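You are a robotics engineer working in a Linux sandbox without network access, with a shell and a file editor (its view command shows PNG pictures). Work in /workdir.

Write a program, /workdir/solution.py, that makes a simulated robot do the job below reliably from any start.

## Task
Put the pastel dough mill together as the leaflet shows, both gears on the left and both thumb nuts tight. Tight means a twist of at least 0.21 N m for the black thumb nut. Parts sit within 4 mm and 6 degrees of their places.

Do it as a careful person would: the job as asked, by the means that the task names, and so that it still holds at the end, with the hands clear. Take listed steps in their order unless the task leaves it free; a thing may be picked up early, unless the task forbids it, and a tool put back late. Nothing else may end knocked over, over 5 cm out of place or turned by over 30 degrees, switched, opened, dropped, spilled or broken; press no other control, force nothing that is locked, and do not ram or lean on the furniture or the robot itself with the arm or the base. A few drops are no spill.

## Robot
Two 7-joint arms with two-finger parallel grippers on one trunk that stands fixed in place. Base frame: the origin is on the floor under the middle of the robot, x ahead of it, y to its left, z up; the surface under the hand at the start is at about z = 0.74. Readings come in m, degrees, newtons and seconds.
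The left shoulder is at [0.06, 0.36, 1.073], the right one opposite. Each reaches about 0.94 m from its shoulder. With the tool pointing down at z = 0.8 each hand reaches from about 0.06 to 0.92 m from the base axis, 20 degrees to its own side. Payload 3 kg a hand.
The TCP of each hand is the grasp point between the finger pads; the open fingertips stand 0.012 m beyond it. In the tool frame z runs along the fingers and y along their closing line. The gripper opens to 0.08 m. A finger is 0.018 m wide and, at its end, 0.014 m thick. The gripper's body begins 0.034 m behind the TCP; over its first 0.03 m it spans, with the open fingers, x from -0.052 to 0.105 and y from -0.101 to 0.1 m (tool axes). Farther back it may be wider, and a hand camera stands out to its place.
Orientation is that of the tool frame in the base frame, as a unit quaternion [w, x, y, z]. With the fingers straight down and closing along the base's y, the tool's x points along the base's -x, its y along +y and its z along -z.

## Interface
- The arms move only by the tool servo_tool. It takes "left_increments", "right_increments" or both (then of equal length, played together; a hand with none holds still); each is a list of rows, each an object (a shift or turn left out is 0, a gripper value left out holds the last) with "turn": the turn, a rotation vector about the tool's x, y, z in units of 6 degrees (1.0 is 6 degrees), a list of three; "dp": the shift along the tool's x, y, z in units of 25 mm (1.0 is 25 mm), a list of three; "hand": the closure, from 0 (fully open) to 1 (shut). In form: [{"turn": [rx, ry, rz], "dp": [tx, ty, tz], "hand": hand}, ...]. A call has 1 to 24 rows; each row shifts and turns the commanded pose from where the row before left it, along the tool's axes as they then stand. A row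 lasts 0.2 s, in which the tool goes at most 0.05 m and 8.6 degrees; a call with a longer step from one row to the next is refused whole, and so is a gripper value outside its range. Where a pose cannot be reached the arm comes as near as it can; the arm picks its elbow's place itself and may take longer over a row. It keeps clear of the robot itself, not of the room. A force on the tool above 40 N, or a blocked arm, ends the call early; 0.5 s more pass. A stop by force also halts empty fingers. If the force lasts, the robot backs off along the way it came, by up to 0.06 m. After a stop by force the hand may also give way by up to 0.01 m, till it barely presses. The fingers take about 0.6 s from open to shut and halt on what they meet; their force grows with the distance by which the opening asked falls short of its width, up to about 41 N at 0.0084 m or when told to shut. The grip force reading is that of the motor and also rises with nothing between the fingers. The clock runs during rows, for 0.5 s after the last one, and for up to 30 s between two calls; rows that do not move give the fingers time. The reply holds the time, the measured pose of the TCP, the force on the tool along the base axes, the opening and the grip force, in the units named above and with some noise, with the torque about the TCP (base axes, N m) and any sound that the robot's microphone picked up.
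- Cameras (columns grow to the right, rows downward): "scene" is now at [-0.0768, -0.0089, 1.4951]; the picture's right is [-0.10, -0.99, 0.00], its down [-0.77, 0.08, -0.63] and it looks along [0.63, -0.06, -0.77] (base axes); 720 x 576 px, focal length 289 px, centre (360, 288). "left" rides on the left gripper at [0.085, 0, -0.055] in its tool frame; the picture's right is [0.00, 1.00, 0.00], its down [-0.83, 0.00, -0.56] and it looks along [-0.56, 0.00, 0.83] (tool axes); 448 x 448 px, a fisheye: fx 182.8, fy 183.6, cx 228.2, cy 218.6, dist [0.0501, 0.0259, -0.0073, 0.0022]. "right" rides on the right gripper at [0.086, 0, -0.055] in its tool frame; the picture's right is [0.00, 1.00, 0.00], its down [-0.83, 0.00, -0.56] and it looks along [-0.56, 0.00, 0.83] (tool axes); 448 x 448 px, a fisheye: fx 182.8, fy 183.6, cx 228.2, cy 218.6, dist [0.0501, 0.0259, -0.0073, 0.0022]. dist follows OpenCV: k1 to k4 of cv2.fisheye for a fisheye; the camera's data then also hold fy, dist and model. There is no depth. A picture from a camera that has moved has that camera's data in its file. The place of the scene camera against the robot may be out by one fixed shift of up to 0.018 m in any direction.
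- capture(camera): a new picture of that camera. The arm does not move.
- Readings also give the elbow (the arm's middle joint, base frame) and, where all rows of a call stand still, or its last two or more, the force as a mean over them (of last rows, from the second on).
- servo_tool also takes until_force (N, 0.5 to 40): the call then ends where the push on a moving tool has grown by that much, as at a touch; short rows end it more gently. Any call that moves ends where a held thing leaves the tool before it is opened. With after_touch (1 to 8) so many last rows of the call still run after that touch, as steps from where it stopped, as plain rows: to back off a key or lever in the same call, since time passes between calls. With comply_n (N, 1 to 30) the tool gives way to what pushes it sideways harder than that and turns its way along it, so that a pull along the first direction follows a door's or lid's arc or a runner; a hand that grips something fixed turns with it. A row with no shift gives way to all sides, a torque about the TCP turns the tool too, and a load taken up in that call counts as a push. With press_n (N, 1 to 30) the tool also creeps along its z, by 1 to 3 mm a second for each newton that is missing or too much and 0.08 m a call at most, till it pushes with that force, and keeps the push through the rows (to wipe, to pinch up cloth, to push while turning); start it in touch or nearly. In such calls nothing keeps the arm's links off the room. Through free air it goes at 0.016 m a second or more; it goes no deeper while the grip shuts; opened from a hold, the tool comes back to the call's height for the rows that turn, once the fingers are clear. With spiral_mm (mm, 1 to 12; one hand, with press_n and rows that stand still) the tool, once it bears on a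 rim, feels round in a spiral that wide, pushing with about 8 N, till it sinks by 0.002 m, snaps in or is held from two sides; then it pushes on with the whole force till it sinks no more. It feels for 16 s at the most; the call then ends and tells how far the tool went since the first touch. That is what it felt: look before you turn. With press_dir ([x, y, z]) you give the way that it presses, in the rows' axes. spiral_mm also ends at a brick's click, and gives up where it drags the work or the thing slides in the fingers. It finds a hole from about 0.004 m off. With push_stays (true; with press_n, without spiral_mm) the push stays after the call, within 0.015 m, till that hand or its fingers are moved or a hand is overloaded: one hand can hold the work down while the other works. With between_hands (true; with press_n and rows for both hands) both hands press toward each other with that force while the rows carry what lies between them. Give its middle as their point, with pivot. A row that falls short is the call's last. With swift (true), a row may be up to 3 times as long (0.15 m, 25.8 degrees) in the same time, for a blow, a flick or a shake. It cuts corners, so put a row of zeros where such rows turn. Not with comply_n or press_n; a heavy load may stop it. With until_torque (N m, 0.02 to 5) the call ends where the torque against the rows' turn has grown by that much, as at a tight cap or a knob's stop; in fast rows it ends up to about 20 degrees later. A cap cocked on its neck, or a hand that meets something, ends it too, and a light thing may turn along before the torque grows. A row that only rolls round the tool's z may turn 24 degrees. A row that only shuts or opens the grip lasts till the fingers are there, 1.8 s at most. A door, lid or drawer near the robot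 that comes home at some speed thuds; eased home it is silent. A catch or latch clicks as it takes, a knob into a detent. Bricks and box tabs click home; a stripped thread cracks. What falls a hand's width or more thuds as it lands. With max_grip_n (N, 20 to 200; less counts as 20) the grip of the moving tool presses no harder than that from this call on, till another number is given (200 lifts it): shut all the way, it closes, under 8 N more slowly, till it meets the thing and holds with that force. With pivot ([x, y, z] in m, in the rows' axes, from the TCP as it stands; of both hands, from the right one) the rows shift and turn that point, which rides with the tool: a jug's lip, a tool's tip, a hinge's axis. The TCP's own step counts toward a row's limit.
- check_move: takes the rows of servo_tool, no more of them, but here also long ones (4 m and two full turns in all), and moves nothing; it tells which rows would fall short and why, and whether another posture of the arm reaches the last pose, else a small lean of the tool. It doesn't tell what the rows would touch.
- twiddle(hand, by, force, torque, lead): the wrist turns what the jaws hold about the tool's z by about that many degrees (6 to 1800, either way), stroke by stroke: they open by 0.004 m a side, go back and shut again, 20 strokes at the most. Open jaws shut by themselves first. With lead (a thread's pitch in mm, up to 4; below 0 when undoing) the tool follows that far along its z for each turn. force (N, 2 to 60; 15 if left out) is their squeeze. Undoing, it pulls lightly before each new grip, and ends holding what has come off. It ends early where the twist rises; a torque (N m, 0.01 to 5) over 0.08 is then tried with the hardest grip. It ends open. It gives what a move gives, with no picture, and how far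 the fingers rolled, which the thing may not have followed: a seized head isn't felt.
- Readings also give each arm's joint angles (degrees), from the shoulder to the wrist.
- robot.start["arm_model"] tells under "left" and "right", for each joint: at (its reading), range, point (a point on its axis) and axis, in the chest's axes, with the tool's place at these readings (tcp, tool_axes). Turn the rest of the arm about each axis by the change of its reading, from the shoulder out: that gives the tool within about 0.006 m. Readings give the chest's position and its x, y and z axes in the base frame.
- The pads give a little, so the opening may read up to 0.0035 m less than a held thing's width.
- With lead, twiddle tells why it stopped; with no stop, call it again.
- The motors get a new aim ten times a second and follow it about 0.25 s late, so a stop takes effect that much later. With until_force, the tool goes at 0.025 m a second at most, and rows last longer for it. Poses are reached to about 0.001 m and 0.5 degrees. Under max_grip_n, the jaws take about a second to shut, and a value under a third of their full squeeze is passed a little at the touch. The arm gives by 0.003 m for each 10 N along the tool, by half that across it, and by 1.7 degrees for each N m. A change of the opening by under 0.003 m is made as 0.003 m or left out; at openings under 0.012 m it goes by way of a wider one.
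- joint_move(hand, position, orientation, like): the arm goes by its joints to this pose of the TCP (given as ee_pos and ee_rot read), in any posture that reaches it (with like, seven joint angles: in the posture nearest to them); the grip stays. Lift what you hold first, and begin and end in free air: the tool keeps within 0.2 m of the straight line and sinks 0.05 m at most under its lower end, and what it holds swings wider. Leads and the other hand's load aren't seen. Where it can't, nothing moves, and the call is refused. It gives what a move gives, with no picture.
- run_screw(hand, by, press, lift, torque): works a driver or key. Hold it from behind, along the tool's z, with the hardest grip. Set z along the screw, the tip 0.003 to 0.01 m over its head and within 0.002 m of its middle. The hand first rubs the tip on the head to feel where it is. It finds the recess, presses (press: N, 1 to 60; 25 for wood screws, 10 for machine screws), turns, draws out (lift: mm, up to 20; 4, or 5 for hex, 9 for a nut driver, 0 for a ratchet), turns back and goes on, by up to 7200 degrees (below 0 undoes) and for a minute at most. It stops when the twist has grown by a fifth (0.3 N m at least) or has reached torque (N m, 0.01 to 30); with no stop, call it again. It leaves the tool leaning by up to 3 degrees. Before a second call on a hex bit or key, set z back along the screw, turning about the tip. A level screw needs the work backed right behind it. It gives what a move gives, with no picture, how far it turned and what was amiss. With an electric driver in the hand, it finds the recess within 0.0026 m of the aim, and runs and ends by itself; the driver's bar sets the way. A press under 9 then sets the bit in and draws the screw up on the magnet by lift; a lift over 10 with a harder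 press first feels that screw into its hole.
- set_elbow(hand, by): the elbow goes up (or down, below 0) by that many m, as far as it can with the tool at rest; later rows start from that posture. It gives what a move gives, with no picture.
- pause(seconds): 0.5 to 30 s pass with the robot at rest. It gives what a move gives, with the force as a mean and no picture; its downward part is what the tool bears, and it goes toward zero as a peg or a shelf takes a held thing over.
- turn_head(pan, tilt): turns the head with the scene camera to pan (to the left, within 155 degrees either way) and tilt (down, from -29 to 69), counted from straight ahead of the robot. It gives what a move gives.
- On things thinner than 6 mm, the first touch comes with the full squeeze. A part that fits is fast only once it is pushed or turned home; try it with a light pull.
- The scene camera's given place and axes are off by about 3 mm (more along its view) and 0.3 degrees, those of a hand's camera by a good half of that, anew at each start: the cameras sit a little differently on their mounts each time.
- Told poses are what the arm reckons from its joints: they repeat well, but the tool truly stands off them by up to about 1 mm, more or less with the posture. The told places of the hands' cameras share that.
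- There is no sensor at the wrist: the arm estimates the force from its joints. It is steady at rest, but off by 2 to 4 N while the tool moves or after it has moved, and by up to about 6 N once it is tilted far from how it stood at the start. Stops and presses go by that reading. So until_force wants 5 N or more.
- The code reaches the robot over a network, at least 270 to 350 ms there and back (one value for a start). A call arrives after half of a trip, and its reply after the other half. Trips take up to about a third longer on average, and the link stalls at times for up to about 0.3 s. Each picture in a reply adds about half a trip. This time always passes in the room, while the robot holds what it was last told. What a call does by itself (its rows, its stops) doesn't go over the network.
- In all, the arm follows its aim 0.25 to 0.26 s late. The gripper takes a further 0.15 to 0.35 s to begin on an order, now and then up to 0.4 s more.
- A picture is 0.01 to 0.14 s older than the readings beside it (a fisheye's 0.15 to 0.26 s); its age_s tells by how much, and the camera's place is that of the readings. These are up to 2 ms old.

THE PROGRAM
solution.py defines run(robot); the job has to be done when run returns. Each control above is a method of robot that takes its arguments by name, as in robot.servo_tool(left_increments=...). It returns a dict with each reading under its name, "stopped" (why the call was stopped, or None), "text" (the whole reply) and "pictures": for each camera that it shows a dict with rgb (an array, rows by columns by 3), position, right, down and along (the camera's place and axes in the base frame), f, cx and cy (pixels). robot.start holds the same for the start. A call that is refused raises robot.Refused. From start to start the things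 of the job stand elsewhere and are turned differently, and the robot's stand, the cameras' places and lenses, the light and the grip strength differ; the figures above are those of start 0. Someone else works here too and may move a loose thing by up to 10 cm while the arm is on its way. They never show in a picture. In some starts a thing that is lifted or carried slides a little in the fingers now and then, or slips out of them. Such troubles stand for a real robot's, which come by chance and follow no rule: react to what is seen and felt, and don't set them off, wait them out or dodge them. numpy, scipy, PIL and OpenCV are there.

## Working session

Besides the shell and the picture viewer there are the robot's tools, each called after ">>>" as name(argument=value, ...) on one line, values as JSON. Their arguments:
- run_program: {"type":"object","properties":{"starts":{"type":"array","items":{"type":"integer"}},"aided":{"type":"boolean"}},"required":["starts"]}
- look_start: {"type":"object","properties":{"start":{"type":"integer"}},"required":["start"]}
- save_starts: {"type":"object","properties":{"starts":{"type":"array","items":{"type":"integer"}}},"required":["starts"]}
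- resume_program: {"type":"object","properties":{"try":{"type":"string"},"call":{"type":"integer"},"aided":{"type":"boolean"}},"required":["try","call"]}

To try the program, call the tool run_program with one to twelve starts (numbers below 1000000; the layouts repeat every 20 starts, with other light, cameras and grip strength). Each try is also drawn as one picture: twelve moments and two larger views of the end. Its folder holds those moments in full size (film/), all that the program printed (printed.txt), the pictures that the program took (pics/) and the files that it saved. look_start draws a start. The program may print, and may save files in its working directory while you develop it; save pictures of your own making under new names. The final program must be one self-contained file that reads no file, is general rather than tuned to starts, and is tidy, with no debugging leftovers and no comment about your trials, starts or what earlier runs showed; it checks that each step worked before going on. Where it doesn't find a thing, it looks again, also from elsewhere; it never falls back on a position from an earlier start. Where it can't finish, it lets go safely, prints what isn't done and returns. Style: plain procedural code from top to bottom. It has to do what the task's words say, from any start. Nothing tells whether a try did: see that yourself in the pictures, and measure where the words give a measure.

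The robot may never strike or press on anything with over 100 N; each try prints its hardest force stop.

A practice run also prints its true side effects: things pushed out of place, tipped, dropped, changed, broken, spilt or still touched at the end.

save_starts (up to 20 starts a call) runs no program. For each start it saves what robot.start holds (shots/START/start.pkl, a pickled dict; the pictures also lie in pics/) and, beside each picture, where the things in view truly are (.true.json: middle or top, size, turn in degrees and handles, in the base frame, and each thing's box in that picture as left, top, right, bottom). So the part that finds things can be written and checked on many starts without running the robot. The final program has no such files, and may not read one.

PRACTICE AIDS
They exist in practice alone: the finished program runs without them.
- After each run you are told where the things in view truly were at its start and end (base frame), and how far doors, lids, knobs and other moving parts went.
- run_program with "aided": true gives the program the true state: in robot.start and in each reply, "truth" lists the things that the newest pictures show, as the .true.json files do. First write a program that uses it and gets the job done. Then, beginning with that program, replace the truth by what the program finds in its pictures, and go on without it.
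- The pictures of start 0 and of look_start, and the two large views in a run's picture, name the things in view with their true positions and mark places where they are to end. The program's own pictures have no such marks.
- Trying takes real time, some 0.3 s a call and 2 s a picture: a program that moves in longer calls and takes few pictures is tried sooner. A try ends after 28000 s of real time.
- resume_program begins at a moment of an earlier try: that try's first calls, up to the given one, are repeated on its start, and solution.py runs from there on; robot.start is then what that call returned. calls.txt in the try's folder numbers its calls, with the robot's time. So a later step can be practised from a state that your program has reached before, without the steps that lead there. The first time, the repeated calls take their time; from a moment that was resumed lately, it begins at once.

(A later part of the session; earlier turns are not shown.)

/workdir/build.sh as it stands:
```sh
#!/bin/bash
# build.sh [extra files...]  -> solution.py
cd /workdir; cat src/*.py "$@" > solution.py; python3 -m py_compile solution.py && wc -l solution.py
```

```bash
cd /workdir && cat src/f_stock.py src/g_grasps.py
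```

```text
# ---------------------------------------------------------------- keeping track of things

STOCK = ['top plate', 'hand wheel roller', 'plain roller', 'roller rest', 'flour pan'] + [
    kind for kind in ('thumb nut', 'top bearing', 'bottom bearing', 'spacer block') for _ in range(2)]
FIXTURES = ('frame', 'leaflet', 'plate rest', 'roller rest')
LOOKOUTS = (('left', 420, 300), ('left', 680, 300), ('left', 680, 0),
            ('right', 680, -300), ('right', 420, -300), ('right', 420, 0))


def new_thing(kind, pose=None):
    return SimpleNamespace(kind=kind, pose=pose, seated=False, moves=0, losses=0)


def without(things, thing):
    return [other for other in things if other is not thing]


def all_of(kind):
    """The things of a kind that lie about."""
    return [thing for thing in S.things if thing.kind == kind and not thing.seated]


def gap(thing, other):
    a, b = (carry(each.pose, cloud(each.kind, 12.0))[:, :2] for each in (thing, other))
    return norm(a[:, None] - b).min()


def nut_on_its_side(thing):
    return thing.kind == 'thumb nut' and abs(thing.pose[2, 2]) < 0.95


def pass_mark(kind):
    return {'frame': 0.56, 'thumb nut': 0.5, 'top bearing': 0.5, 'bottom bearing': 0.5}.get(kind, 0.42)


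def allowance(thing):
    """A thing that was lost and found again may be hard to see, so a lower grade will do for it."""
    return 0.09 * min(thing.losses, 2)


def survey(yaw):
    """Views of the whole table."""
    return [look_from(hand, shift(x, y, 310) @ turn(-yaw * SIDE[hand] * Z) @ DOWN) for hand, x, y in LOOKOUTS]


def nearer_hand(place):
    return min(SIDE, key=lambda hand: abs(polar(hand, shift(*place) @ DOWN)[0] - 540))


def look_round(hand, place, height):
    """Views of a place from three sides."""
    radius, bearing = polar(hand, shift(*place) @ DOWN)[:2]
    rolls = np.array([110, 0, -110]) * np.copysign(1, polar(hand, tool(hand))[2])
    return [look_from(hand, from_polar(hand, np.clip(radius, 400, 720), bearing, roll, height)) for roll in rolls]


def table_spots():
    spots = grid((600, 0), (500, 800), 4)
    return spots[on_table(spots, 12)]


def find_leaflet(views):
    """Gives how well the best guess for the leaflet behind the frame agrees with the views, and that guess."""
    views, spots = among(views, [S.frame]), table_spots()
    poses = guesses('leaflet', views, spots[spots[:, 0] > S.frame.pose[0, 3]], False, 3)
    return max([(0, None)] + [(colour_merit('leaflet', views, T), T) for T in poses], key=lambda guess: guess[0])


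def find_workplace():
    """Finds the table, the frame and the leaflet, and checks the hand cameras against the frame. Gives the views."""
    views, frame = [], S.frame
    for yaw in (0, 70):
        views += survey(yaw)
        S.table = find_table(views)
        near = [blank_surroundings(view) for view in views]
        mark, frame.pose = best_match('frame', guesses('frame', near, grid((550, 0), 220, 5), False, 3), near)
        merit, leaflet = find_leaflet(views) if mark > pass_mark('frame') else (0, None)
        if merit > 0.8:
            break
    if mark <= pass_mark('frame'):
        raise Setback('the frame is nowhere to be seen')
    S.things = [frame] + [new_thing('leaflet', leaflet)] * bool(merit > 0.5)
    for hand in ('right', 'left'):
        for x, y, z, yaw in ((-30, 0, 230, 0), (0, 10, 190, -100), (10, -20, 210, 60)):
            views.append(look_from(hand, frame.pose @ shift(x, y * SIDE[hand], z) @ turn(yaw * SIDE[hand] * Z) @ DOWN))
    frame.pose = fit('frame', frame.pose, views, FLAT, (8, 6, 4, 3, 2))
    frame.pose = fit('frame', frame.pose, views, FLAT, (8, 6, 4, 3, 2, 2, 1.5, 1.5, 1.5), mounts=True)
    return views


def in_sight(thing, views):
    points = carry(thing.pose, np.vstack(list(marks(thing.kind).values())))
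    sights = [(view['free'], *project(view, points)) for view in views]
    return any(np.mean(distance < np.minimum(lookup(free, pixels), 330)) > 0.8 for free, pixels, distance in sights)


def lose(thing):
    thing.losses += 1
    S.things = without(S.things, thing)
    S.missing.append(thing)


def recheck(views, target=None):
    """Fits the target and the loose things in sight anew. Those that are no longer there go missing."""
    all_there = True
    for thing in S.things:
        if thing.seated or thing.kind in FIXTURES or not (thing is target or in_sight(thing, views)):
            continue
        between = among(views, without(S.things, thing))
        if thing is target or in_sight(thing, between):
            centre = carry(thing.pose, middle(thing.kind))
            yaws = (0, 36, -36, 72, -72) if thing.kind in BLOCKS or nut_on_its_side(thing) else (0,)
            mark, pose = best_match(thing.kind, [spun(thing.pose, centre, yaw) for yaw in yaws], between)
            if mark > pass_mark(thing.kind) - allowance(thing):
                thing.pose = pose
            else:
                lose(thing)
                all_there = False
    return all_there


def search(views):
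    """Looks for the missing things in these views."""
    views = among([blank_surroundings(view) for view in views], S.things)
    spots = table_spots()
    spots = spots[height_map(all_of('leaflet'), 8)[map_cells(spots)] == 0]
    if S.mishap:
        tops = spots + height_map(S.things, 0)[map_cells(spots)][:, None] * Z
        spots = np.vstack([spots, tops[tops[:, 2] > 0]])
    for thing in sorted(S.missing, key=lambda thing: STOCK.index(thing.kind)):
        poses = guesses(thing.kind, views, spots, S.mishap, 3) + [thing.pose] * (thing.pose is not None)
        mark, pose = best_match(thing.kind, poses, views)
        if S.mishap and pass_mark(thing.kind) - 0.12 < mark < 0.6:
            leaning = leaning_match(thing.kind, pose, views)
            if leaning[0] > max(mark, pass_mark(thing.kind)) + 0.05:
                mark, pose = leaning
        if mark > pass_mark(thing.kind):
            thing.pose, found = right_way_round(thing.kind, pose, views), [thing]
            if thing.kind == 'top plate' and abs(pose[2, 3] - 14) < 2 and not all_of('plate rest'):
                found.append(new_thing('plate rest', shift(z=-14) @ pose))
            S.missing, S.things, views = without(S.missing, thing), S.things + found, among(views, found)


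def take_stock():
    """Looks for the missing things: round where they were last, then all over the table."""
    for thing in S.missing:
        if thing.pose is not None and any(thing is other for other in S.missing):
            place = carry(thing.pose, middle(thing.kind))
            views = look_round(nearer_hand(place), place, 190)
            recheck(views)
            search(views)
    for yaw in (70, 0):
        if any(thing.kind not in FIXTURES for thing in S.missing):
            views = survey(yaw)
            recheck(views)
            search(views)


# ---------------------------------------------------------------- choosing a grasp

# For each part: its width in the fingers, heights of the grasp over its foot, shifts toward the hand's camera.
FITTING_HOLDS = {
    'flour pan': (56, (20,), (14, 20, 26)),
    'bottom bearing': (21, (19,), (0,)),
    'spacer block': (21, (37,), (0,)),
    'top bearing': (14, (38, 40.5), (0,)),
    'plain roller': (40, (0, 4), range(-26, 51, 8)),
    'hand wheel roller': (40, (0, 4), range(-26, 51, 8)),
    'top plate': (58, (5, 14), (0, -10, 10, -20, 20)),
    'thumb nut': (31, (23,), (0,)),
}


def suits(kind, grasp, width):
    """Whether the hand, at this pose in a part's frame, meets the part with its pads alone."""
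    points = carry(inv(grasp), cloud(kind, 2.0))
    return not inside(PALM + WRIST, points - 3 * Z).any() and not inside(fingers(width + 2), points - 1.5 * Z).any()


@lru_cache(None)
def fitting_holds(kind):
    """Grasps from above with which a part can go into the frame: (cost, tool pose in the part's frame, width)."""
    width, heights, shifts = FITTING_HOLDS[kind]
    leans = (0,) if kind == 'thumb nut' else (0, -8, 8, -16, 16, -24, 24)
    yaws = range(0, 360, 30 if kind == 'top bearing' else 180)
    holds = [(abs(lean) / 8 + abs(x) / 20 + (z - heights[0]) / 6 + (yaw % 180 > 0),
              shift(z=z) @ turn(yaw * Z) @ DOWN @ shift(x) @ turn(lean * Y), width)
             for z, x, lean, yaw in product(heights, shifts, leans, yaws)]
    return [hold for hold in holds if suits(kind, *hold[1:])]


def pinches(kind):
    """Where the fingers can close on a part: (cost, a pose in the part's frame with y along their line, width)."""
    centre = shift(z={'top bearing': 11, 'thumb nut': 18.5}.get(kind, middle(kind)[2]))
    if kind in BLOCKS:
        found = [(0, centre, 21), (1, centre @ turn(90 * Z), 36), (1, centre @ turn(90 * X), 2 * middle(kind)[2])]
        stem = [(2, shift(z=34) @ turn(yaw * Z), 14) for yaw in range(0, 180, 30)]
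        return found[:2] + stem if kind == 'top bearing' else found
    reach = {'top plate': 80, 'thumb nut': 0}.get(kind, 40)
    found = [(abs(x) / 20, shift(x) @ centre, FITTING_HOLDS[kind][0]) for x in range(-reach, reach + 1, 20)]
    for x, s in product((0, -20, 20), (-1, 1)) if kind == 'flour pan' else ():
        found += [(2 + abs(x) / 20, shift(x, 26 * s, 11) @ turn(90 * X), 22), (5, shift(x, 26.5 * s, 18), 2)]
    return found


@lru_cache(None)
def moving_holds(kind):
    """Grasps from all sides, for standing a part up or for taking it to a better place."""
    leans = range(-32, 33, 8) if kind in ROLLERS + ('top plate',) else range(0, 360, 8)
    holds = []
    for (cost, pinch, width), flip, lean, back in product(pinches(kind), (0, 180), leans, (0, 4, 8, 11)):
        grasp = pinch @ turn(flip * Z) @ DOWN @ turn(lean * Y) @ shift(z=-back)
        for cost_down, _, _ in ways_down(kind, inv(grasp))[:1] if suits(kind, grasp, width) else ():
            holds.append((cost + cost_down + back / 8, grasp, width))
    return holds


def stances(part):
    """Poses that all describe the part as it lies, each with a cost."""
    T = part.pose
    if part.kind in ROLLERS:
        level = T @ turn(-np.degrees(np.arctan2(T[2, 1], T[2, 2])) * X)
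        return [(abs(roll) / 12, level @ turn(roll * X)) for roll in (0, -8, 8, -16, 16, -24, 24)]
    if nut_on_its_side(part):
        T = T @ turn(np.degrees(np.arctan2(T[2, 1], T[2, 0])) * Z)
        return [(0, T), (0, T @ turn(180 * Z))]
    return [(0, T @ A) for A in alike(part.kind)]


def way_in(T):
    """The way back from a grasp: as nearly straight up as the fingers allow."""
    way = Z - T[2, 1] * T[:3, 1]
    return way / norm(way)


def passes(kind, pose, T, width):
    """Whether the open hand gets past the part itself on its way to a grasp."""
    return all(suits(kind, inv(pose) @ shift(*back * way_in(T)) @ T, width - 6) for back in (0, 12, 24, 36))


def can_grasp(heights, plan, T):
    """Whether the hand has room to come down open to the pose T, and to shut there."""
    stages = [(0, plan.opening), (20, plan.opening), (50, plan.opening), (0, plan.width)]
    return all(headroom(heights, arm_points(plan.hand, shift(*back * way_in(T)) @ T, width)) > 1.2
               for back, width in stages)


def drop_at(heights, hand, T, width):
    """How far above the pose T the hand has to let go."""
    return max(0, 2 - headroom(heights, arm_points(hand, T, width + 8)))


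def ways_down(kind, grip):
    """The ways to let go of a part so held: (cost, its pose in the fingers, its pose at rest). Upright costs least.
    The flat pan falls onto its foot from a steep slant. Where the fingertips stand out below, it has to fall a bit."""
    found, points = [], cloud(kind, 4.0)
    turns = alike(kind)[::6] if kind == 'thumb nut' else alike(kind)
    for lying, A in product(ways_to_lie(kind, True), turns):
        at_rest = shift(*-carry(lying @ A, middle(kind))[:2]) @ lying @ A
        tips = [tip * (at_rest @ inv(grip))[:3, 1] for tip in (0, -6, 6, -12, 12)]
        if kind == 'flour pan' and lying[2, 2] == 1:
            tips += [tip * axis for tip, axis in product((-30, 30, -45, 45, -60, 60), (X, Y))]
        for tip in tips:
            pose = turn(tip) @ at_rest
            if (pose @ inv(grip))[2, 2] < -0.55:
                edge = points[carry(pose, points)[:, 2].argmin()]
                pose = resting(kind, shift(*carry(at_rest, edge) - carry(pose, edge)) @ pose)
                T = pose @ inv(grip)
                lowest = carry(T, hand_points(50))[:, 2].min()
                fall = 0 if lowest > 1 else 3.5 - lowest
                cost = 10 * (1 - lying[2, 2]) + min(norm(tip) / 6, 2 + norm(tip) / 60) + 6 * max(0.8 + T[2, 2], 0)
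                if fall < 14:
                    found.append((cost + (fall and 25 + fall), shift(z=fall) @ pose, at_rest))
    return sorted(found, key=lambda way: way[0])


def grasps(part, holds, skew=0, aside=0, most_strain=MOST_STRAIN):
    """The grasps among holds that an arm could make on the part as it lies. Where the hand has missed twice, it goes
    no more. With skew or aside, the fingers come down more nearly level, that many degrees off square and that many
    mm off the middle, and pull the part straight as they shut."""
    found, places = [], {hand: tool(hand)[:2, 3] for hand in SIDE}
    for (stance_cost, pose), (hold_cost, hold, width) in product(stances(part), holds):
        T = pose @ hold
        if T[2, 2] > -0.55:
            continue
        if skew or aside:
            roll = np.clip(np.degrees(np.arctan2(T[2, 1], -T[2, 2])), -10, 10)
            T = spun(T @ turn(roll * X), T[:3, 3], skew) @ shift(y=aside)
        misses = sum(norm(B[:3, 3] - T[:3, 3]) < 8 and abs(B[:3, 1] @ T[:3, 1]) > 0.97 for B in S.misses)
        for hand in SIDE if abs(T[2, 1]) < 0.6 else ():
            effort = strain(hand, T) + 2.5 * misses ** 2
            if effort < most_strain:
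                cost = hold_cost + stance_cost + effort + norm(places[hand] - T[:2, 3]) / 1500 + 3 * (1 + T[2, 2])
                found.append(SimpleNamespace(cost=cost, hand=hand, pose=pose, hold=hold, grasp=inv(pose) @ T, then=[],
                                             width=width, span=width + 2 * abs(aside) + abs(skew) / 4))
    return found


def with_room(part, plans, others):
    """The cheapest of these plans that leave the hand room between the part and the other things."""
    tight, wide = (height_map(others, margin) for margin in (3, 9))
    roomy = []
    for plan in sorted(plans, key=lambda plan: plan.cost):
        T = plan.pose @ plan.grasp
        for heights, play, cost in ((wide, 10, 0), (tight, 8, 1.5), (tight, 4, 3)) if len(roomy) < 60 else ():
            plan.opening = min(80, plan.span + 2 * play)
            if can_grasp(heights, plan, T) and passes(part.kind, plan.pose, T, plan.opening):
                plan.cost += cost
                roomy.append(plan)
                break
    return sorted(roomy, key=lambda plan: plan.cost)[:20]


def first_in_reach(plans):
    """The first of these plans that the arm can carry out."""
    for plan in plans:
        T = plan.pose @ plan.grasp
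        park(OTHER[plan.hand])
        if within_reach(plan.hand, [shift(z=150) @ T, T, shift(z=150) @ T] + plan.then):
            return plan
    return None


def fitting_plans(part, step, removed=None):
    """The grasps with which the part could go straight to its seat, as things lie or with one of them removed."""
    others = without(without(S.things, part), removed)
    tight, wide = (height_map(others, margin) for margin in (2, 6))
    drops, plans = {}, []
    for plan in grasps(part, fitting_holds(part.kind)):
        T, key = S.frame.pose @ step.seat @ shift(z=step.thread) @ plan.hold, (plan.hand, id(plan.hold))
        if key not in drops:
            drops[key] = [drop_at(heights, plan.hand, T, plan.width) for heights in (tight, wide)]
        drop, wary_drop = drops[key]
        effort = max(strain(plan.hand, T @ turn(roll * Z)) for roll in {0, FIRST_TURN * bool(step.thread)})
        if drop < step.slack - 1 and effort < MOST_STRAIN:
            plan.cost += effort + 2 * (wary_drop > step.slack)
            plan.then = [shift(z=max(drop, 190 - T[2, 3])) @ T, shift(z=drop) @ T]
            plans.append(plan)
    return with_room(part, plans, others)


def plan_moving(part):
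    """A grasp with which the part can be set down elsewhere, as nearly upright as may be."""
    skews = (0, 12, -12) if extent(part.kind) > 100 else (0, 12, -12, 24, -24)
    offsets = [(skew, 0) for skew in skews] + list(product((0, 8, -8), (4, -4, 8, -8)))
    for most_strain, (skew, aside) in product((MOST_STRAIN, UTMOST_STRAIN), offsets):
        plans = grasps(part, moving_holds(part.kind), skew, aside, most_strain)
        plan = first_in_reach(with_room(part, plans, without(S.things, part)))
        if plan:
            return plan
    return None
```

```bash
cd /workdir && cat src/h_handling.py src/i_job.py; cat dev/h_resume.py dev/h_resume2.py dev/log.py dev/h_drop3.py
```

```text
# ---------------------------------------------------------------- handling the parts

PROBES = [(0, 0), (0, 0), (1.2, 0), (-1.2, 0), (0, 1), (0, -1), (2.4, 0), (-2.4, 0),
          (1.2, 1.2), (-1.2, -1.2), (1.2, -1.2), (-1.2, 1.2), (3.6, 0), (-3.6, 0)]


def pick_up(part, plan):
    """Looks at the part from its side and again just before the hand goes down, and takes it."""
    hand, part.pose = plan.hand, plan.pose
    T = part.pose @ plan.grasp
    views = [look_from(hand, T @ turn(np.copysign(90, polar(hand, T)[2]) * Z))]
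    set_opening(hand, plan.opening)
    views.append(look_from(hand, shift(*80 * way_in(T)) @ T))
    if not recheck(views, part):
        raise Setback('not everything lies where it was seen')
    T = part.pose @ plan.grasp
    S.misses.append(T)
    if not can_grasp(height_map(without(S.things, part), 2), plan, T):
        raise Setback('the hand has no room at the %s' % part.kind)
    for back, stride in ((50, 5), (12, 5), (4, 4), (0, 2)):
        if not ease(hand, shift(*back * way_in(T)) @ T, stride):
            lose(part)
            raise Setback('the hand touched something on its way to the %s' % part.kind)
    shut = set_opening(hand, 0)
    views = among([look(hand)], without(S.things, part))
    T = views[0]['tool']
    squared = part.pose @ plan.grasp @ inv(plan.hold)
    centred = T @ shift(y=-(inv(T) @ squared @ plan.hold)[1, 3]) @ inv(T) @ squared
    pose = fit(part.kind, centred, views, (0.01, 0.5, 1, 0.01, 0.01, 3), about=T)
    if not shut or abs(opening(hand) - plan.width) > 4 or grade(part.kind, pose, views) < 0.25 - allowance(part):
        lose(part)
        raise Setback('the fingers did not get the %s as planned' % part.kind)
    S.misses.pop()
    part.hand, part.width, part.grip = hand, opening(hand), inv(T) @ pose
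    S.things, S.held = without(S.things, part), part


def check_grip(view):
    """Brings the grip up to date where the held part has slid down or turned between the pads."""
    part, views, T = S.held, among([view], S.things), view['tool']
    about = T @ turn(np.degrees(np.arctan2(-T[2, 0], -T[2, 2])) * Y)
    by_stem = part.kind == 'top bearing' and part.width < 17
    slid = sweep(part.kind, T @ part.grip, views, (0, 0, 7, 0, 0, 21 * by_stem), about)
    slid = fit(part.kind, slid, views, (0.01, 0.3, 3, 0.01, 0.01, 5 if by_stem else 1), about=about)
    turned = sweep(part.kind, slid, views, (7, 0, 7, 0, min(28, 2100 / extent(part.kind)), 0), about)
    turned = fit(part.kind, turned, views, (3, 0.3, 3, 0.1, 5, 1), about=about)
    scores = [grade(part.kind, pose, views) for pose in (T @ part.grip, slid, turned)]
    risen = slid[2, 3] > (T @ part.grip)[2, 3] + 0.5
    best = np.argmax(scores - np.array([0, 0.12 if risen else 0.03, 0.12]))
    part.grip = inv(T) @ (T @ part.grip, slid, turned)[best]
    if best == 2 and extent(part.kind) < 100:
        raise Setback('the %s has turned in the fingers' % part.kind)


def let_go(pose):
    """Opens the fingers a little; the part is then expected at this pose."""
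    part, S.held = S.held, None
    part.pose = pose
    S.things.append(part)
    set_opening(part.hand, part.width + 8)


def free_places(part, lying, cramped):
    """Places for the held part lying thus, the handiest first. Where the table is cramped, places nearer to its edge,
    nearer to other things and harder for the arm will do."""
    edge, spare, most_strain = (50, 10, MOST_STRAIN) if cramped else (50 + extent(part.kind) / 2, 30, 2)
    near, far, room = (height_map(S.things, margin) for margin in (8, spare, 135))
    hand, spots, options = part.hand, grid((600, 0), (400, 600), 20), []
    spots = spots[on_table(spots, edge) & (near[map_cells(spots)] == 0)]
    costs = 4.0 * (room[map_cells(spots)] > 0) + 4 * (room[map_cells(spots)] > 47)
    costs += np.abs(norm(spots[:, :2] - tool(hand)[:2, 3]) - 100) / 50
    costs += np.abs(norm(spots[:, :2] - (60, 360 * SIDE[hand])) - 560) / 70
    for k, yaw in product(np.argsort(costs)[:800 if cramped else 400], range(0, 360, 30)):
        place = shift(*spots[k]) @ turn(yaw * Z)
        pose = place @ lying
        T, points = pose @ inv(part.grip), carry(pose, cloud(part.kind, 4.0))
        if (len(options) < 80 and strain(hand, T) < most_strain and not far[map_cells(points)].any()
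                and on_table(points, 25).all() and headroom(near, arm_points(hand, T, part.width + 8)) > 0.5):
            askew = angle(pose[:3, 0], -Y) if part.kind in ROLLERS else abs(polar(hand, T)[2] + 45 * SIDE[hand])
            options.append((costs[k] + strain(hand, T) + askew / 22, place))
    return [place for _, place in sorted(options, key=lambda option: option[0])[:12]]


def set_aside():
    """Sets the held part down on a free spot, upright if it can, and turned so that it is easy to take again."""
    part, hand = S.held, S.held.hand
    for cramped, (_, lying, at_rest) in product((False, True), ways_down(part.kind, part.grip)[:4]):
        for place in free_places(part, lying, cramped):
            T = place @ lying @ inv(part.grip)
            if within_reach(hand, [shift(z=100) @ T, T]):
                travel(hand, T)
                if ease(hand, shift(z=5) @ T):
                    ease(hand, shift(z=-2) @ T, 1.5)
                return let_go(place @ at_rest)
    raise Setback('there is no free spot for the %s' % part.kind)


def aim_at_seat(step, views):
    """Takes a new view of the frame and the held part, and gives the pose of the seat as the camera sees it."""
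    part = S.held
    view = look(part.hand)
    check_grip(view)
    seated = [thing for thing in S.things if thing.seated]
    views += among([view], seated + [new_thing(part.kind, view['tool'] @ part.grip)])
    frame = fit('frame', S.frame.pose, views[-2:], (2, 2, 1, 0.1, 0.1, 0.5), about=S.frame.pose @ step.seat)
    return frame @ step.seat


def start_thread(hand):
    """Turns the held nut a little under a light push. Tells whether it then withstands a light pull."""
    height = tool(hand)[2, 3]
    call('servo_tool', **{hand + '_increments': [{'turn': [0, 0, FIRST_TURN / 36]}] * 6}, press_n=5)
    ease(hand, shift(z=7) @ tool(hand), 1)
    return tool(hand)[2, 3] < height + 2


def lower_into(step):
    """Lowers the held part into its seat, feeling for the way in if it meets a rim. Gives the pose of the seat."""
    part, hand, views = S.held, S.held.hand, []
    heights = height_map(S.things, 2)
    travel(hand, S.frame.pose @ step.seat @ inv(part.grip))
    for count, probe in enumerate([None] + PROBES):
        seat = aim_at_seat(step, views)
        goal = seat @ shift(z=step.thread) @ inv(part.grip)
        drop = drop_at(heights, hand, S.frame.pose @ step.seat @ inv(seat) @ goal, part.width)
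        askew = norm(part.grip[:2, 2]) > 0.06 or norm(part.grip[:2, 3]) > 2.5 or part.grip[2, 3] > 29
        if drop > step.slack or (askew and part.kind == 'thumb nut'):
            raise Setback('the %s has slid too far in the fingers' % part.kind)
        if probe is None:
            heights_over_seat = tool(hand)[2, 3] - goal[2, 3], step.entry + 10
            if not all(ease(hand, shift(z=height) @ goal) for height in heights_over_seat):
                raise Setback('the %s touched something above its seat' % part.kind)
            continue
        goal = shift(*seat[:3, :3] @ np.r_[probe, 0]) @ goal
        end = drop or -4
        stages = [(step.entry + 6, 5), (step.entry + 3, 3), (max(step.entry - 6, end), 1)]
        stages += [(end + 8, 5), (end, 2)] if step.entry - 6 > end else []
        all(ease(hand, shift(z=height) @ goal, stride) for height, stride in stages)
        down = tool(hand)[2, 3] - goal[2, 3] < step.slack + min(count / 4, 2)
        if down and (not step.thread or start_thread(hand)):
            return seat
        follow(hand, line(tool(hand), shift(z=goal[2, 3] + step.entry + 10 - tool(hand)[2, 3]) @ tool(hand), 6, 2))
    raise Setback('the %s does not go into its seat' % part.kind)


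def round_nut(hand, seat, roll):
    """The tool pose in which the fingers stand round a nut on its stud."""
    return from_polar(hand, *polar(hand, seat @ DOWN)[:2], roll, 164)


def nip_up(hand, seat):
    """Gives a nut a slow last turn, with a grip that slips before the thread is at risk. Tells the greatest twist
    that the nut bore over three readings on end."""
    roll = np.clip(polar(hand, tool(hand))[2], LAST_TURN - 100, 100)
    if not (ease(hand, round_nut(hand, seat, roll)) and set_opening(hand, 0, max_grip_n=NUT_GRIP)):
        raise Setback('the fingers did not get round the thumb nut')
    rows = {hand + '_increments': [{'turn': [0, 0, 0.25]}] * 2}
    twists = [call('servo_tool', **rows)[hand + '_wrist_torque'][2] for _ in range(LAST_TURN // 3)]
    set_opening(hand, 48, max_grip_n=200)
    unloaded = call('pause', seconds=0.5)[hand + '_wrist_torque'][2]
    return np.convolve(twists, np.ones(3) / 3, 'valid').max() - unloaded


def tighten(nut, seat):
    """Turns a nut down on its stud till it is tight, taking it afresh for each spell of turning."""
    hand = nut.hand
    if norm(tool(hand)[:3, 3] - seat[:3, 3]) > 45:
        look_from(hand, round_nut(hand, seat, 0))
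        set_opening(hand, 48)
        if not ease(hand, round_nut(hand, seat, 0)):
            raise Setback('the hand touched something on its way to the thumb nut')
    for _ in range(8):
        stopped = call('twiddle', hand=hand, by=1800, force=15, torque=STOP_TWIST, lead=NUT_PITCH)['stopped'] or ''
        ease(hand, round_nut(hand, seat, polar(hand, tool(hand))[2]))
        views = among([look(hand)], without(S.things, nut))
        pose = sweep(nut.kind, seat @ shift(z=3.5), views, (0, 0, 7, 0, 0, 0))
        nut.pose = fit(nut.kind, pose, views, (0.05, 0.05, 3, 0.1, 0.1, 0.1))
        if 'hold nothing' in stopped or grade(nut.kind, nut.pose, views) < 0.3:
            lose(nut)
            S.mishap = True
            raise Setback('the thumb nut has left its stud')
        twist = nip_up(hand, seat) if 'torque asked for' in stopped else 0
        if twist >= TIGHT_TWIST:
            print('The thumb nut bears a twist of %.2f N m.' % twist)
            return
    raise Setback('the thumb nut does not come tight')


def check_seat(part, seat):
    """Looks at a part from all round to see that it sits in its seat."""
    views = among(look_round(part.hand, seat[:3, 3], 170), without(S.things, part))
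    aside = sweep(part.kind, seat, views, (4, 0, 4, 0, 4, 0), seat @ shift(*middle(part.kind)))
    poses = [fit(part.kind, pose, views, (3, 3, 3, 1, 1, 2)) for pose in (seat, aside)]
    scores = [grade(part.kind, pose, views) for pose in poses]
    part.pose = right_way_round(part.kind, poses[int(scores[1] > scores[0] + 0.04)], views)
    if max(scores) < 0.45:
        lose(part)
        S.mishap = True
        raise Setback('the %s is not in its seat' % part.kind)
    if apart(part.kind, part.pose, seat) > 4:
        raise Setback('the %s sits askew' % part.kind)
    part.pose, part.seated = seat, True


def make_room(parts, step):
    """Sets one of these parts down in a better way, or else takes a loose thing out of the hand's way."""
    loose = [thing for thing in S.things if not thing.seated and thing.kind not in FIXTURES + (parts[0].kind,)]
    near = [thing for thing in loose if min(gap(thing, other) for other in parts + [S.frame]) < 90]
    near.sort(key=lambda thing: (thing.moves, -carry(thing.pose, cloud(thing.kind, 4.0))[:, 2].max()))
    stuck = [part for part in parts if part.moves and not fitting_plans(part, step)]
    in_the_way = [thing for thing, part in product(near, stuck) if fitting_plans(part, step, thing)]
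    for thing in sorted(in_the_way + parts + near, key=lambda thing: thing.moves // 4):
        plan = plan_moving(thing)
        if plan:
            thing.moves += 1
            pick_up(thing, plan)
            return set_aside()
    for part in parts:
        lose(part)
    raise Setback('no %s can be got hold of' % parts[0].kind)


def fit_part(step):
    """One go at a step. Tells whether it is done; if not, room has been made for the next go."""
    seat = S.frame.pose @ step.seat
    parts = all_of(step.kind)
    if not parts:
        raise Setback('no %s is to be seen' % step.kind)
    parts.sort(key=lambda part: norm((part.pose - seat)[:3, 3]))
    parts = [part for part in parts if norm((part.pose - seat)[:2, 3]) < 15] or parts
    for part in parts:
        fell_in = apart(part.kind, part.pose, seat @ shift(z=step.thread / 2)) < 4 + step.thread / 2
        if fell_in and part.kind != 'flour pan':
            part.hand = nearer_hand(seat[:3, 3])
        else:
            plan = first_in_reach(fitting_plans(part, step))
            if not plan:
                continue
            pick_up(part, plan)
            seat = lower_into(step)
            let_go(seat @ shift(z=step.thread))
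        if step.thread:
            tighten(part, seat)
        check_seat(part, S.frame.pose @ step.seat)
        return True
    make_room(parts, step)
    return False


def raise_hands():
    for hand in SIDE:
        if tool(hand)[2, 3] < 200:
            if S.shut.get(hand):
                set_opening(hand, opening(hand) + 8)
            follow(hand, line(tool(hand), shift(z=200 - tool(hand)[2, 3]) @ tool(hand), 20, 2))


def recover():
    """Frees the hands after a setback and finds out where things are."""
    if S.held:
        set_aside()
    raise_hands()
    for hand in SIDE:
        untwist(hand)
    take_stock()


# ---------------------------------------------------------------- the job

def step(kind, x, y, z, yaw, entry, slack, thread=0.0):
    """A part's seat in the frame, how high above it the way gets narrow, how high above it the part may be let go,
    and how far it has to be screwed down."""
    return SimpleNamespace(kind=kind, seat=shift(x, y, z) @ turn(yaw * Z), entry=entry, slack=slack, thread=thread)


STEPS = [
    step('flour pan', 0, 0, 8, -90, 3, 2),
    step('bottom bearing', 0, 75, 40, 0, 88, 73),
    step('bottom bearing', 0, -75, 40, 0, 88, 73),
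    step('hand wheel roller', 0, 0, 62, -90, 7, 4),
    step('spacer block', 0, 75, 62, 0, 66, 51),
    step('spacer block', 0, -75, 62, 0, 66, 51),
    step('plain roller', 0, 0, 104, -90, 7, 4),
    step('top bearing', 0, 75, 104, 0, 24, 9),
    step('top bearing', 0, -75, 104, 0, 24, 9),
    step('top plate', 0, 0, 128, -90, 19, 3),
    step('thumb nut', -22, 75, 136, 0, 0, 3.5, 7.5),
    step('thumb nut', 22, -75, 136, 0, 0, 3.5, 7.5),
]


def report(setback):
    print('At %.0f s, %s.' % (S.read['clock'], setback))


def do_step(step):
    """Has several goes at a step. Tells whether it is done."""
    shaken, S.barred, S.misses = bool(S.missing), [], []
    for _ in range(20):
        try:
            if shaken:
                recover()
            shaken = False
            if fit_part(step):
                return True
        except Setback as setback:
            report(setback)
            shaken = True
    return False


def wind_up():
    """Sets down what is held, at worst on what lies under it, and takes both hands clear."""
    for attempt in range(4):
        try:
            if S.held and attempt < 2:
                set_aside()
            elif S.held:
                hand = S.held.hand
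                ease(hand, resting(S.held.kind, tool(hand) @ S.held.grip) @ inv(S.held.grip), 3)
                let_go(tool(hand) @ S.held.grip)
            raise_hands()
            for hand in SIDE:
                park(hand)
            return
        except Setback as setback:
            report(setback)


def run(robot):
    S.robot, S.read, S.held, S.mishap = robot, dict(robot.start), None, False
    S.frame, S.things, S.missing = new_thing('frame'), [], [new_thing(kind) for kind in STOCK]
    S.rays, S.table_tone, S.shut, S.barred, S.misses = {}, {}, {}, [], []
    S.mount = {hand: inv(tool(hand)) @ told_pose(robot.start['pictures'][hand]) for hand in SIDE}
    to_do = list(STEPS)
    try:
        search(find_workplace())
        while to_do and do_step(to_do[0]):
            to_do.pop(0)
    except Setback as setback:
        report(setback)
    wind_up()
    print('Not done: ' + ', '.join(step.kind for step in to_do) if to_do else 'The mill is together.')


# ---- development only: starts in the middle of an earlier try, first step only
STEPS[:] = STEPS[:1]
_find, _pick = find_workplace, pick_up
def find_workplace():
    S.mishap = True; raise_hands(); return _find()
def _at(T):
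    A = inv(S.frame.pose) @ T
    return '%.0f,%.0f,%.0f up%.1f,%.1f,%.1f' % (*A[:3, 3], *A[2, :3])
def pick_up(part, plan):
    print('  ', part.kind[:5], _at(plan.pose), 'fit' if plan.then else 'move w%.0f/%.0f ln%.0f' % (plan.width, plan.span, angle(-Z, (plan.pose @ plan.grasp)[:3, 2])))
    _pick(part, plan)

_run2 = run
def run(robot):
    s = dict(robot.start)
    s.update(robot.pause(seconds=0.5))
    s['pictures'] = {h: robot.capture(camera=h)['pictures'][h] for h in SIDE}
    class V:
        start = s; Refused = robot.Refused
        def __getattr__(self, n): return getattr(robot, n)
    _run2(V())


# ---- development only: logs every reply
import pickle as _pk, time as _tm
_run = run
def run(robot):
    f = open('log.pkl', 'wb')
    def strip(r):
        r = dict(r); r['pictures'] = {c: {k: v for k, v in p.items() if k != 'rgb'} for c, p in (r.get('pictures') or {}).items()}
        return r
    _pk.dump(('start', {}, strip(robot.start)), f)
    class W:
        start = robot.start; Refused = robot.Refused
        def __getattr__(s, n):
            def g(**kw):
                try: r = getattr(robot, n)(**kw)
                except robot.Refused as e:
                    _pk.dump((n, kw, str(e)), f); f.flush(); raise
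                _pk.dump((n, kw, strip(r)), f); f.flush(); return r
            return g
    t0, c0 = _tm.time(), _tm.process_time()
    try: _run(W())
    finally: print('real %.0f cpu %.0f' % (_tm.time() - t0, _tm.process_time() - c0))


# ---- development only: lets a large part fall several times on its way
DROPS = {'hand wheel roller': 2, 'plain roller': 2, 'top plate': 2}
STEPS[:] = STEPS[:10]
_follow, _lower, _do, _pick, _rng, _due = follow, lower_into, do_step, pick_up, [], [False, None]
class _Drop(Exception): pass
def _at(T):
    A = inv(S.frame.pose) @ T
    return '%.0f,%.0f,%.0f up%.1f,%.1f,%.1f' % (*A[:3, 3], *A[2, :3])
def do_step(step):
    if not _rng: _rng.append(np.random.default_rng(int(S.robot.start['left_ee_pos'][0] * 1e4)))
    for k in range(DROPS.get(step.kind, 0), -1, -1):
        _due[0] = k > 0
        try: r = _do(step); step.kind in DROPS and print('==', r); return r
        except _Drop: pass
def pick_up(part, plan):
    if _due[1] is not None and (part.kind in DROPS or not plan.then):
        print('  ', part.kind[:5], _at(plan.pose), 'fit' if plan.then else 'move w%.0f/%.0f ln%.0f' % (plan.width, plan.span, angle(-Z, (plan.pose @ plan.grasp)[:3, 2])))
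    _pick(part, plan)
def lower_into(step):
    if not _due[0]: return _lower(step)
    part, hand, rng = S.held, S.held.hand, _rng[0]
    goal = S.frame.pose @ step.seat @ inv(part.grip)
    caught = []
    globals()['follow'] = lambda h, poses, **o: caught.append(poses) or True
    try: travel(hand, goal)
    finally: globals()['follow'] = _follow
    poses = caught[0][:-3]; n = len(poses)
    mode = rng.choice(['way', 'way', 'way', 'over'])
    if mode == 'over':
        _follow(hand, poses); k = rng.integers(1, 12)
        poses = line(tool(hand), goal, 5, 2)[:k] + []
        poses += [poses[-1]] * 2; k = len(poses) - 1
    else:
        k = rng.integers(max(2, n // 4), n)
        if mode == 'tilt':
            k = max(2, n // 3); _follow(hand, poses[:k])
            A = shift(z=max(0, 150 - tool(hand)[2, 3]) + 30) @ tool(hand); _follow(hand, line(tool(hand), A, 20, 5))
            poses = line(A, A @ turn((rng.uniform(-30, 30), rng.uniform(-25, 25), 0)), 20, 6); poses += [poses[-1]] * 2; k = len(poses) - 1
    if k > 20: _follow(hand, poses[:k - 20]); poses, k = poses[k - 20:], 20
    rows = rows_through([tool(hand)] + poses[:k + 1]) + [{}] * 2
    for row in rows[max(k - 2, 0):]: row['hand'] = 1 - (part.width + 4) / 80
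    S.held = None; call('servo_tool', **{hand + '_increments': rows}); S.shut[hand] = False
    part.pose, S.mishap = tool(hand) @ part.grip, True; S.missing.append(part); _due[1] = 1
    print('%.0f drop' % S.read['clock'], mode, _at(part.pose))
    raise _Drop()
def report(setback): print('   %.0f %s' % (S.read['clock'], str(setback)[:40]))
```

```bash
cd /workdir && ./build.sh dev/log.py && df -h /workdir | tail -1
```

```text
1624 solution.py
/dev/vda        252G  3.8G   78G   5% /
```

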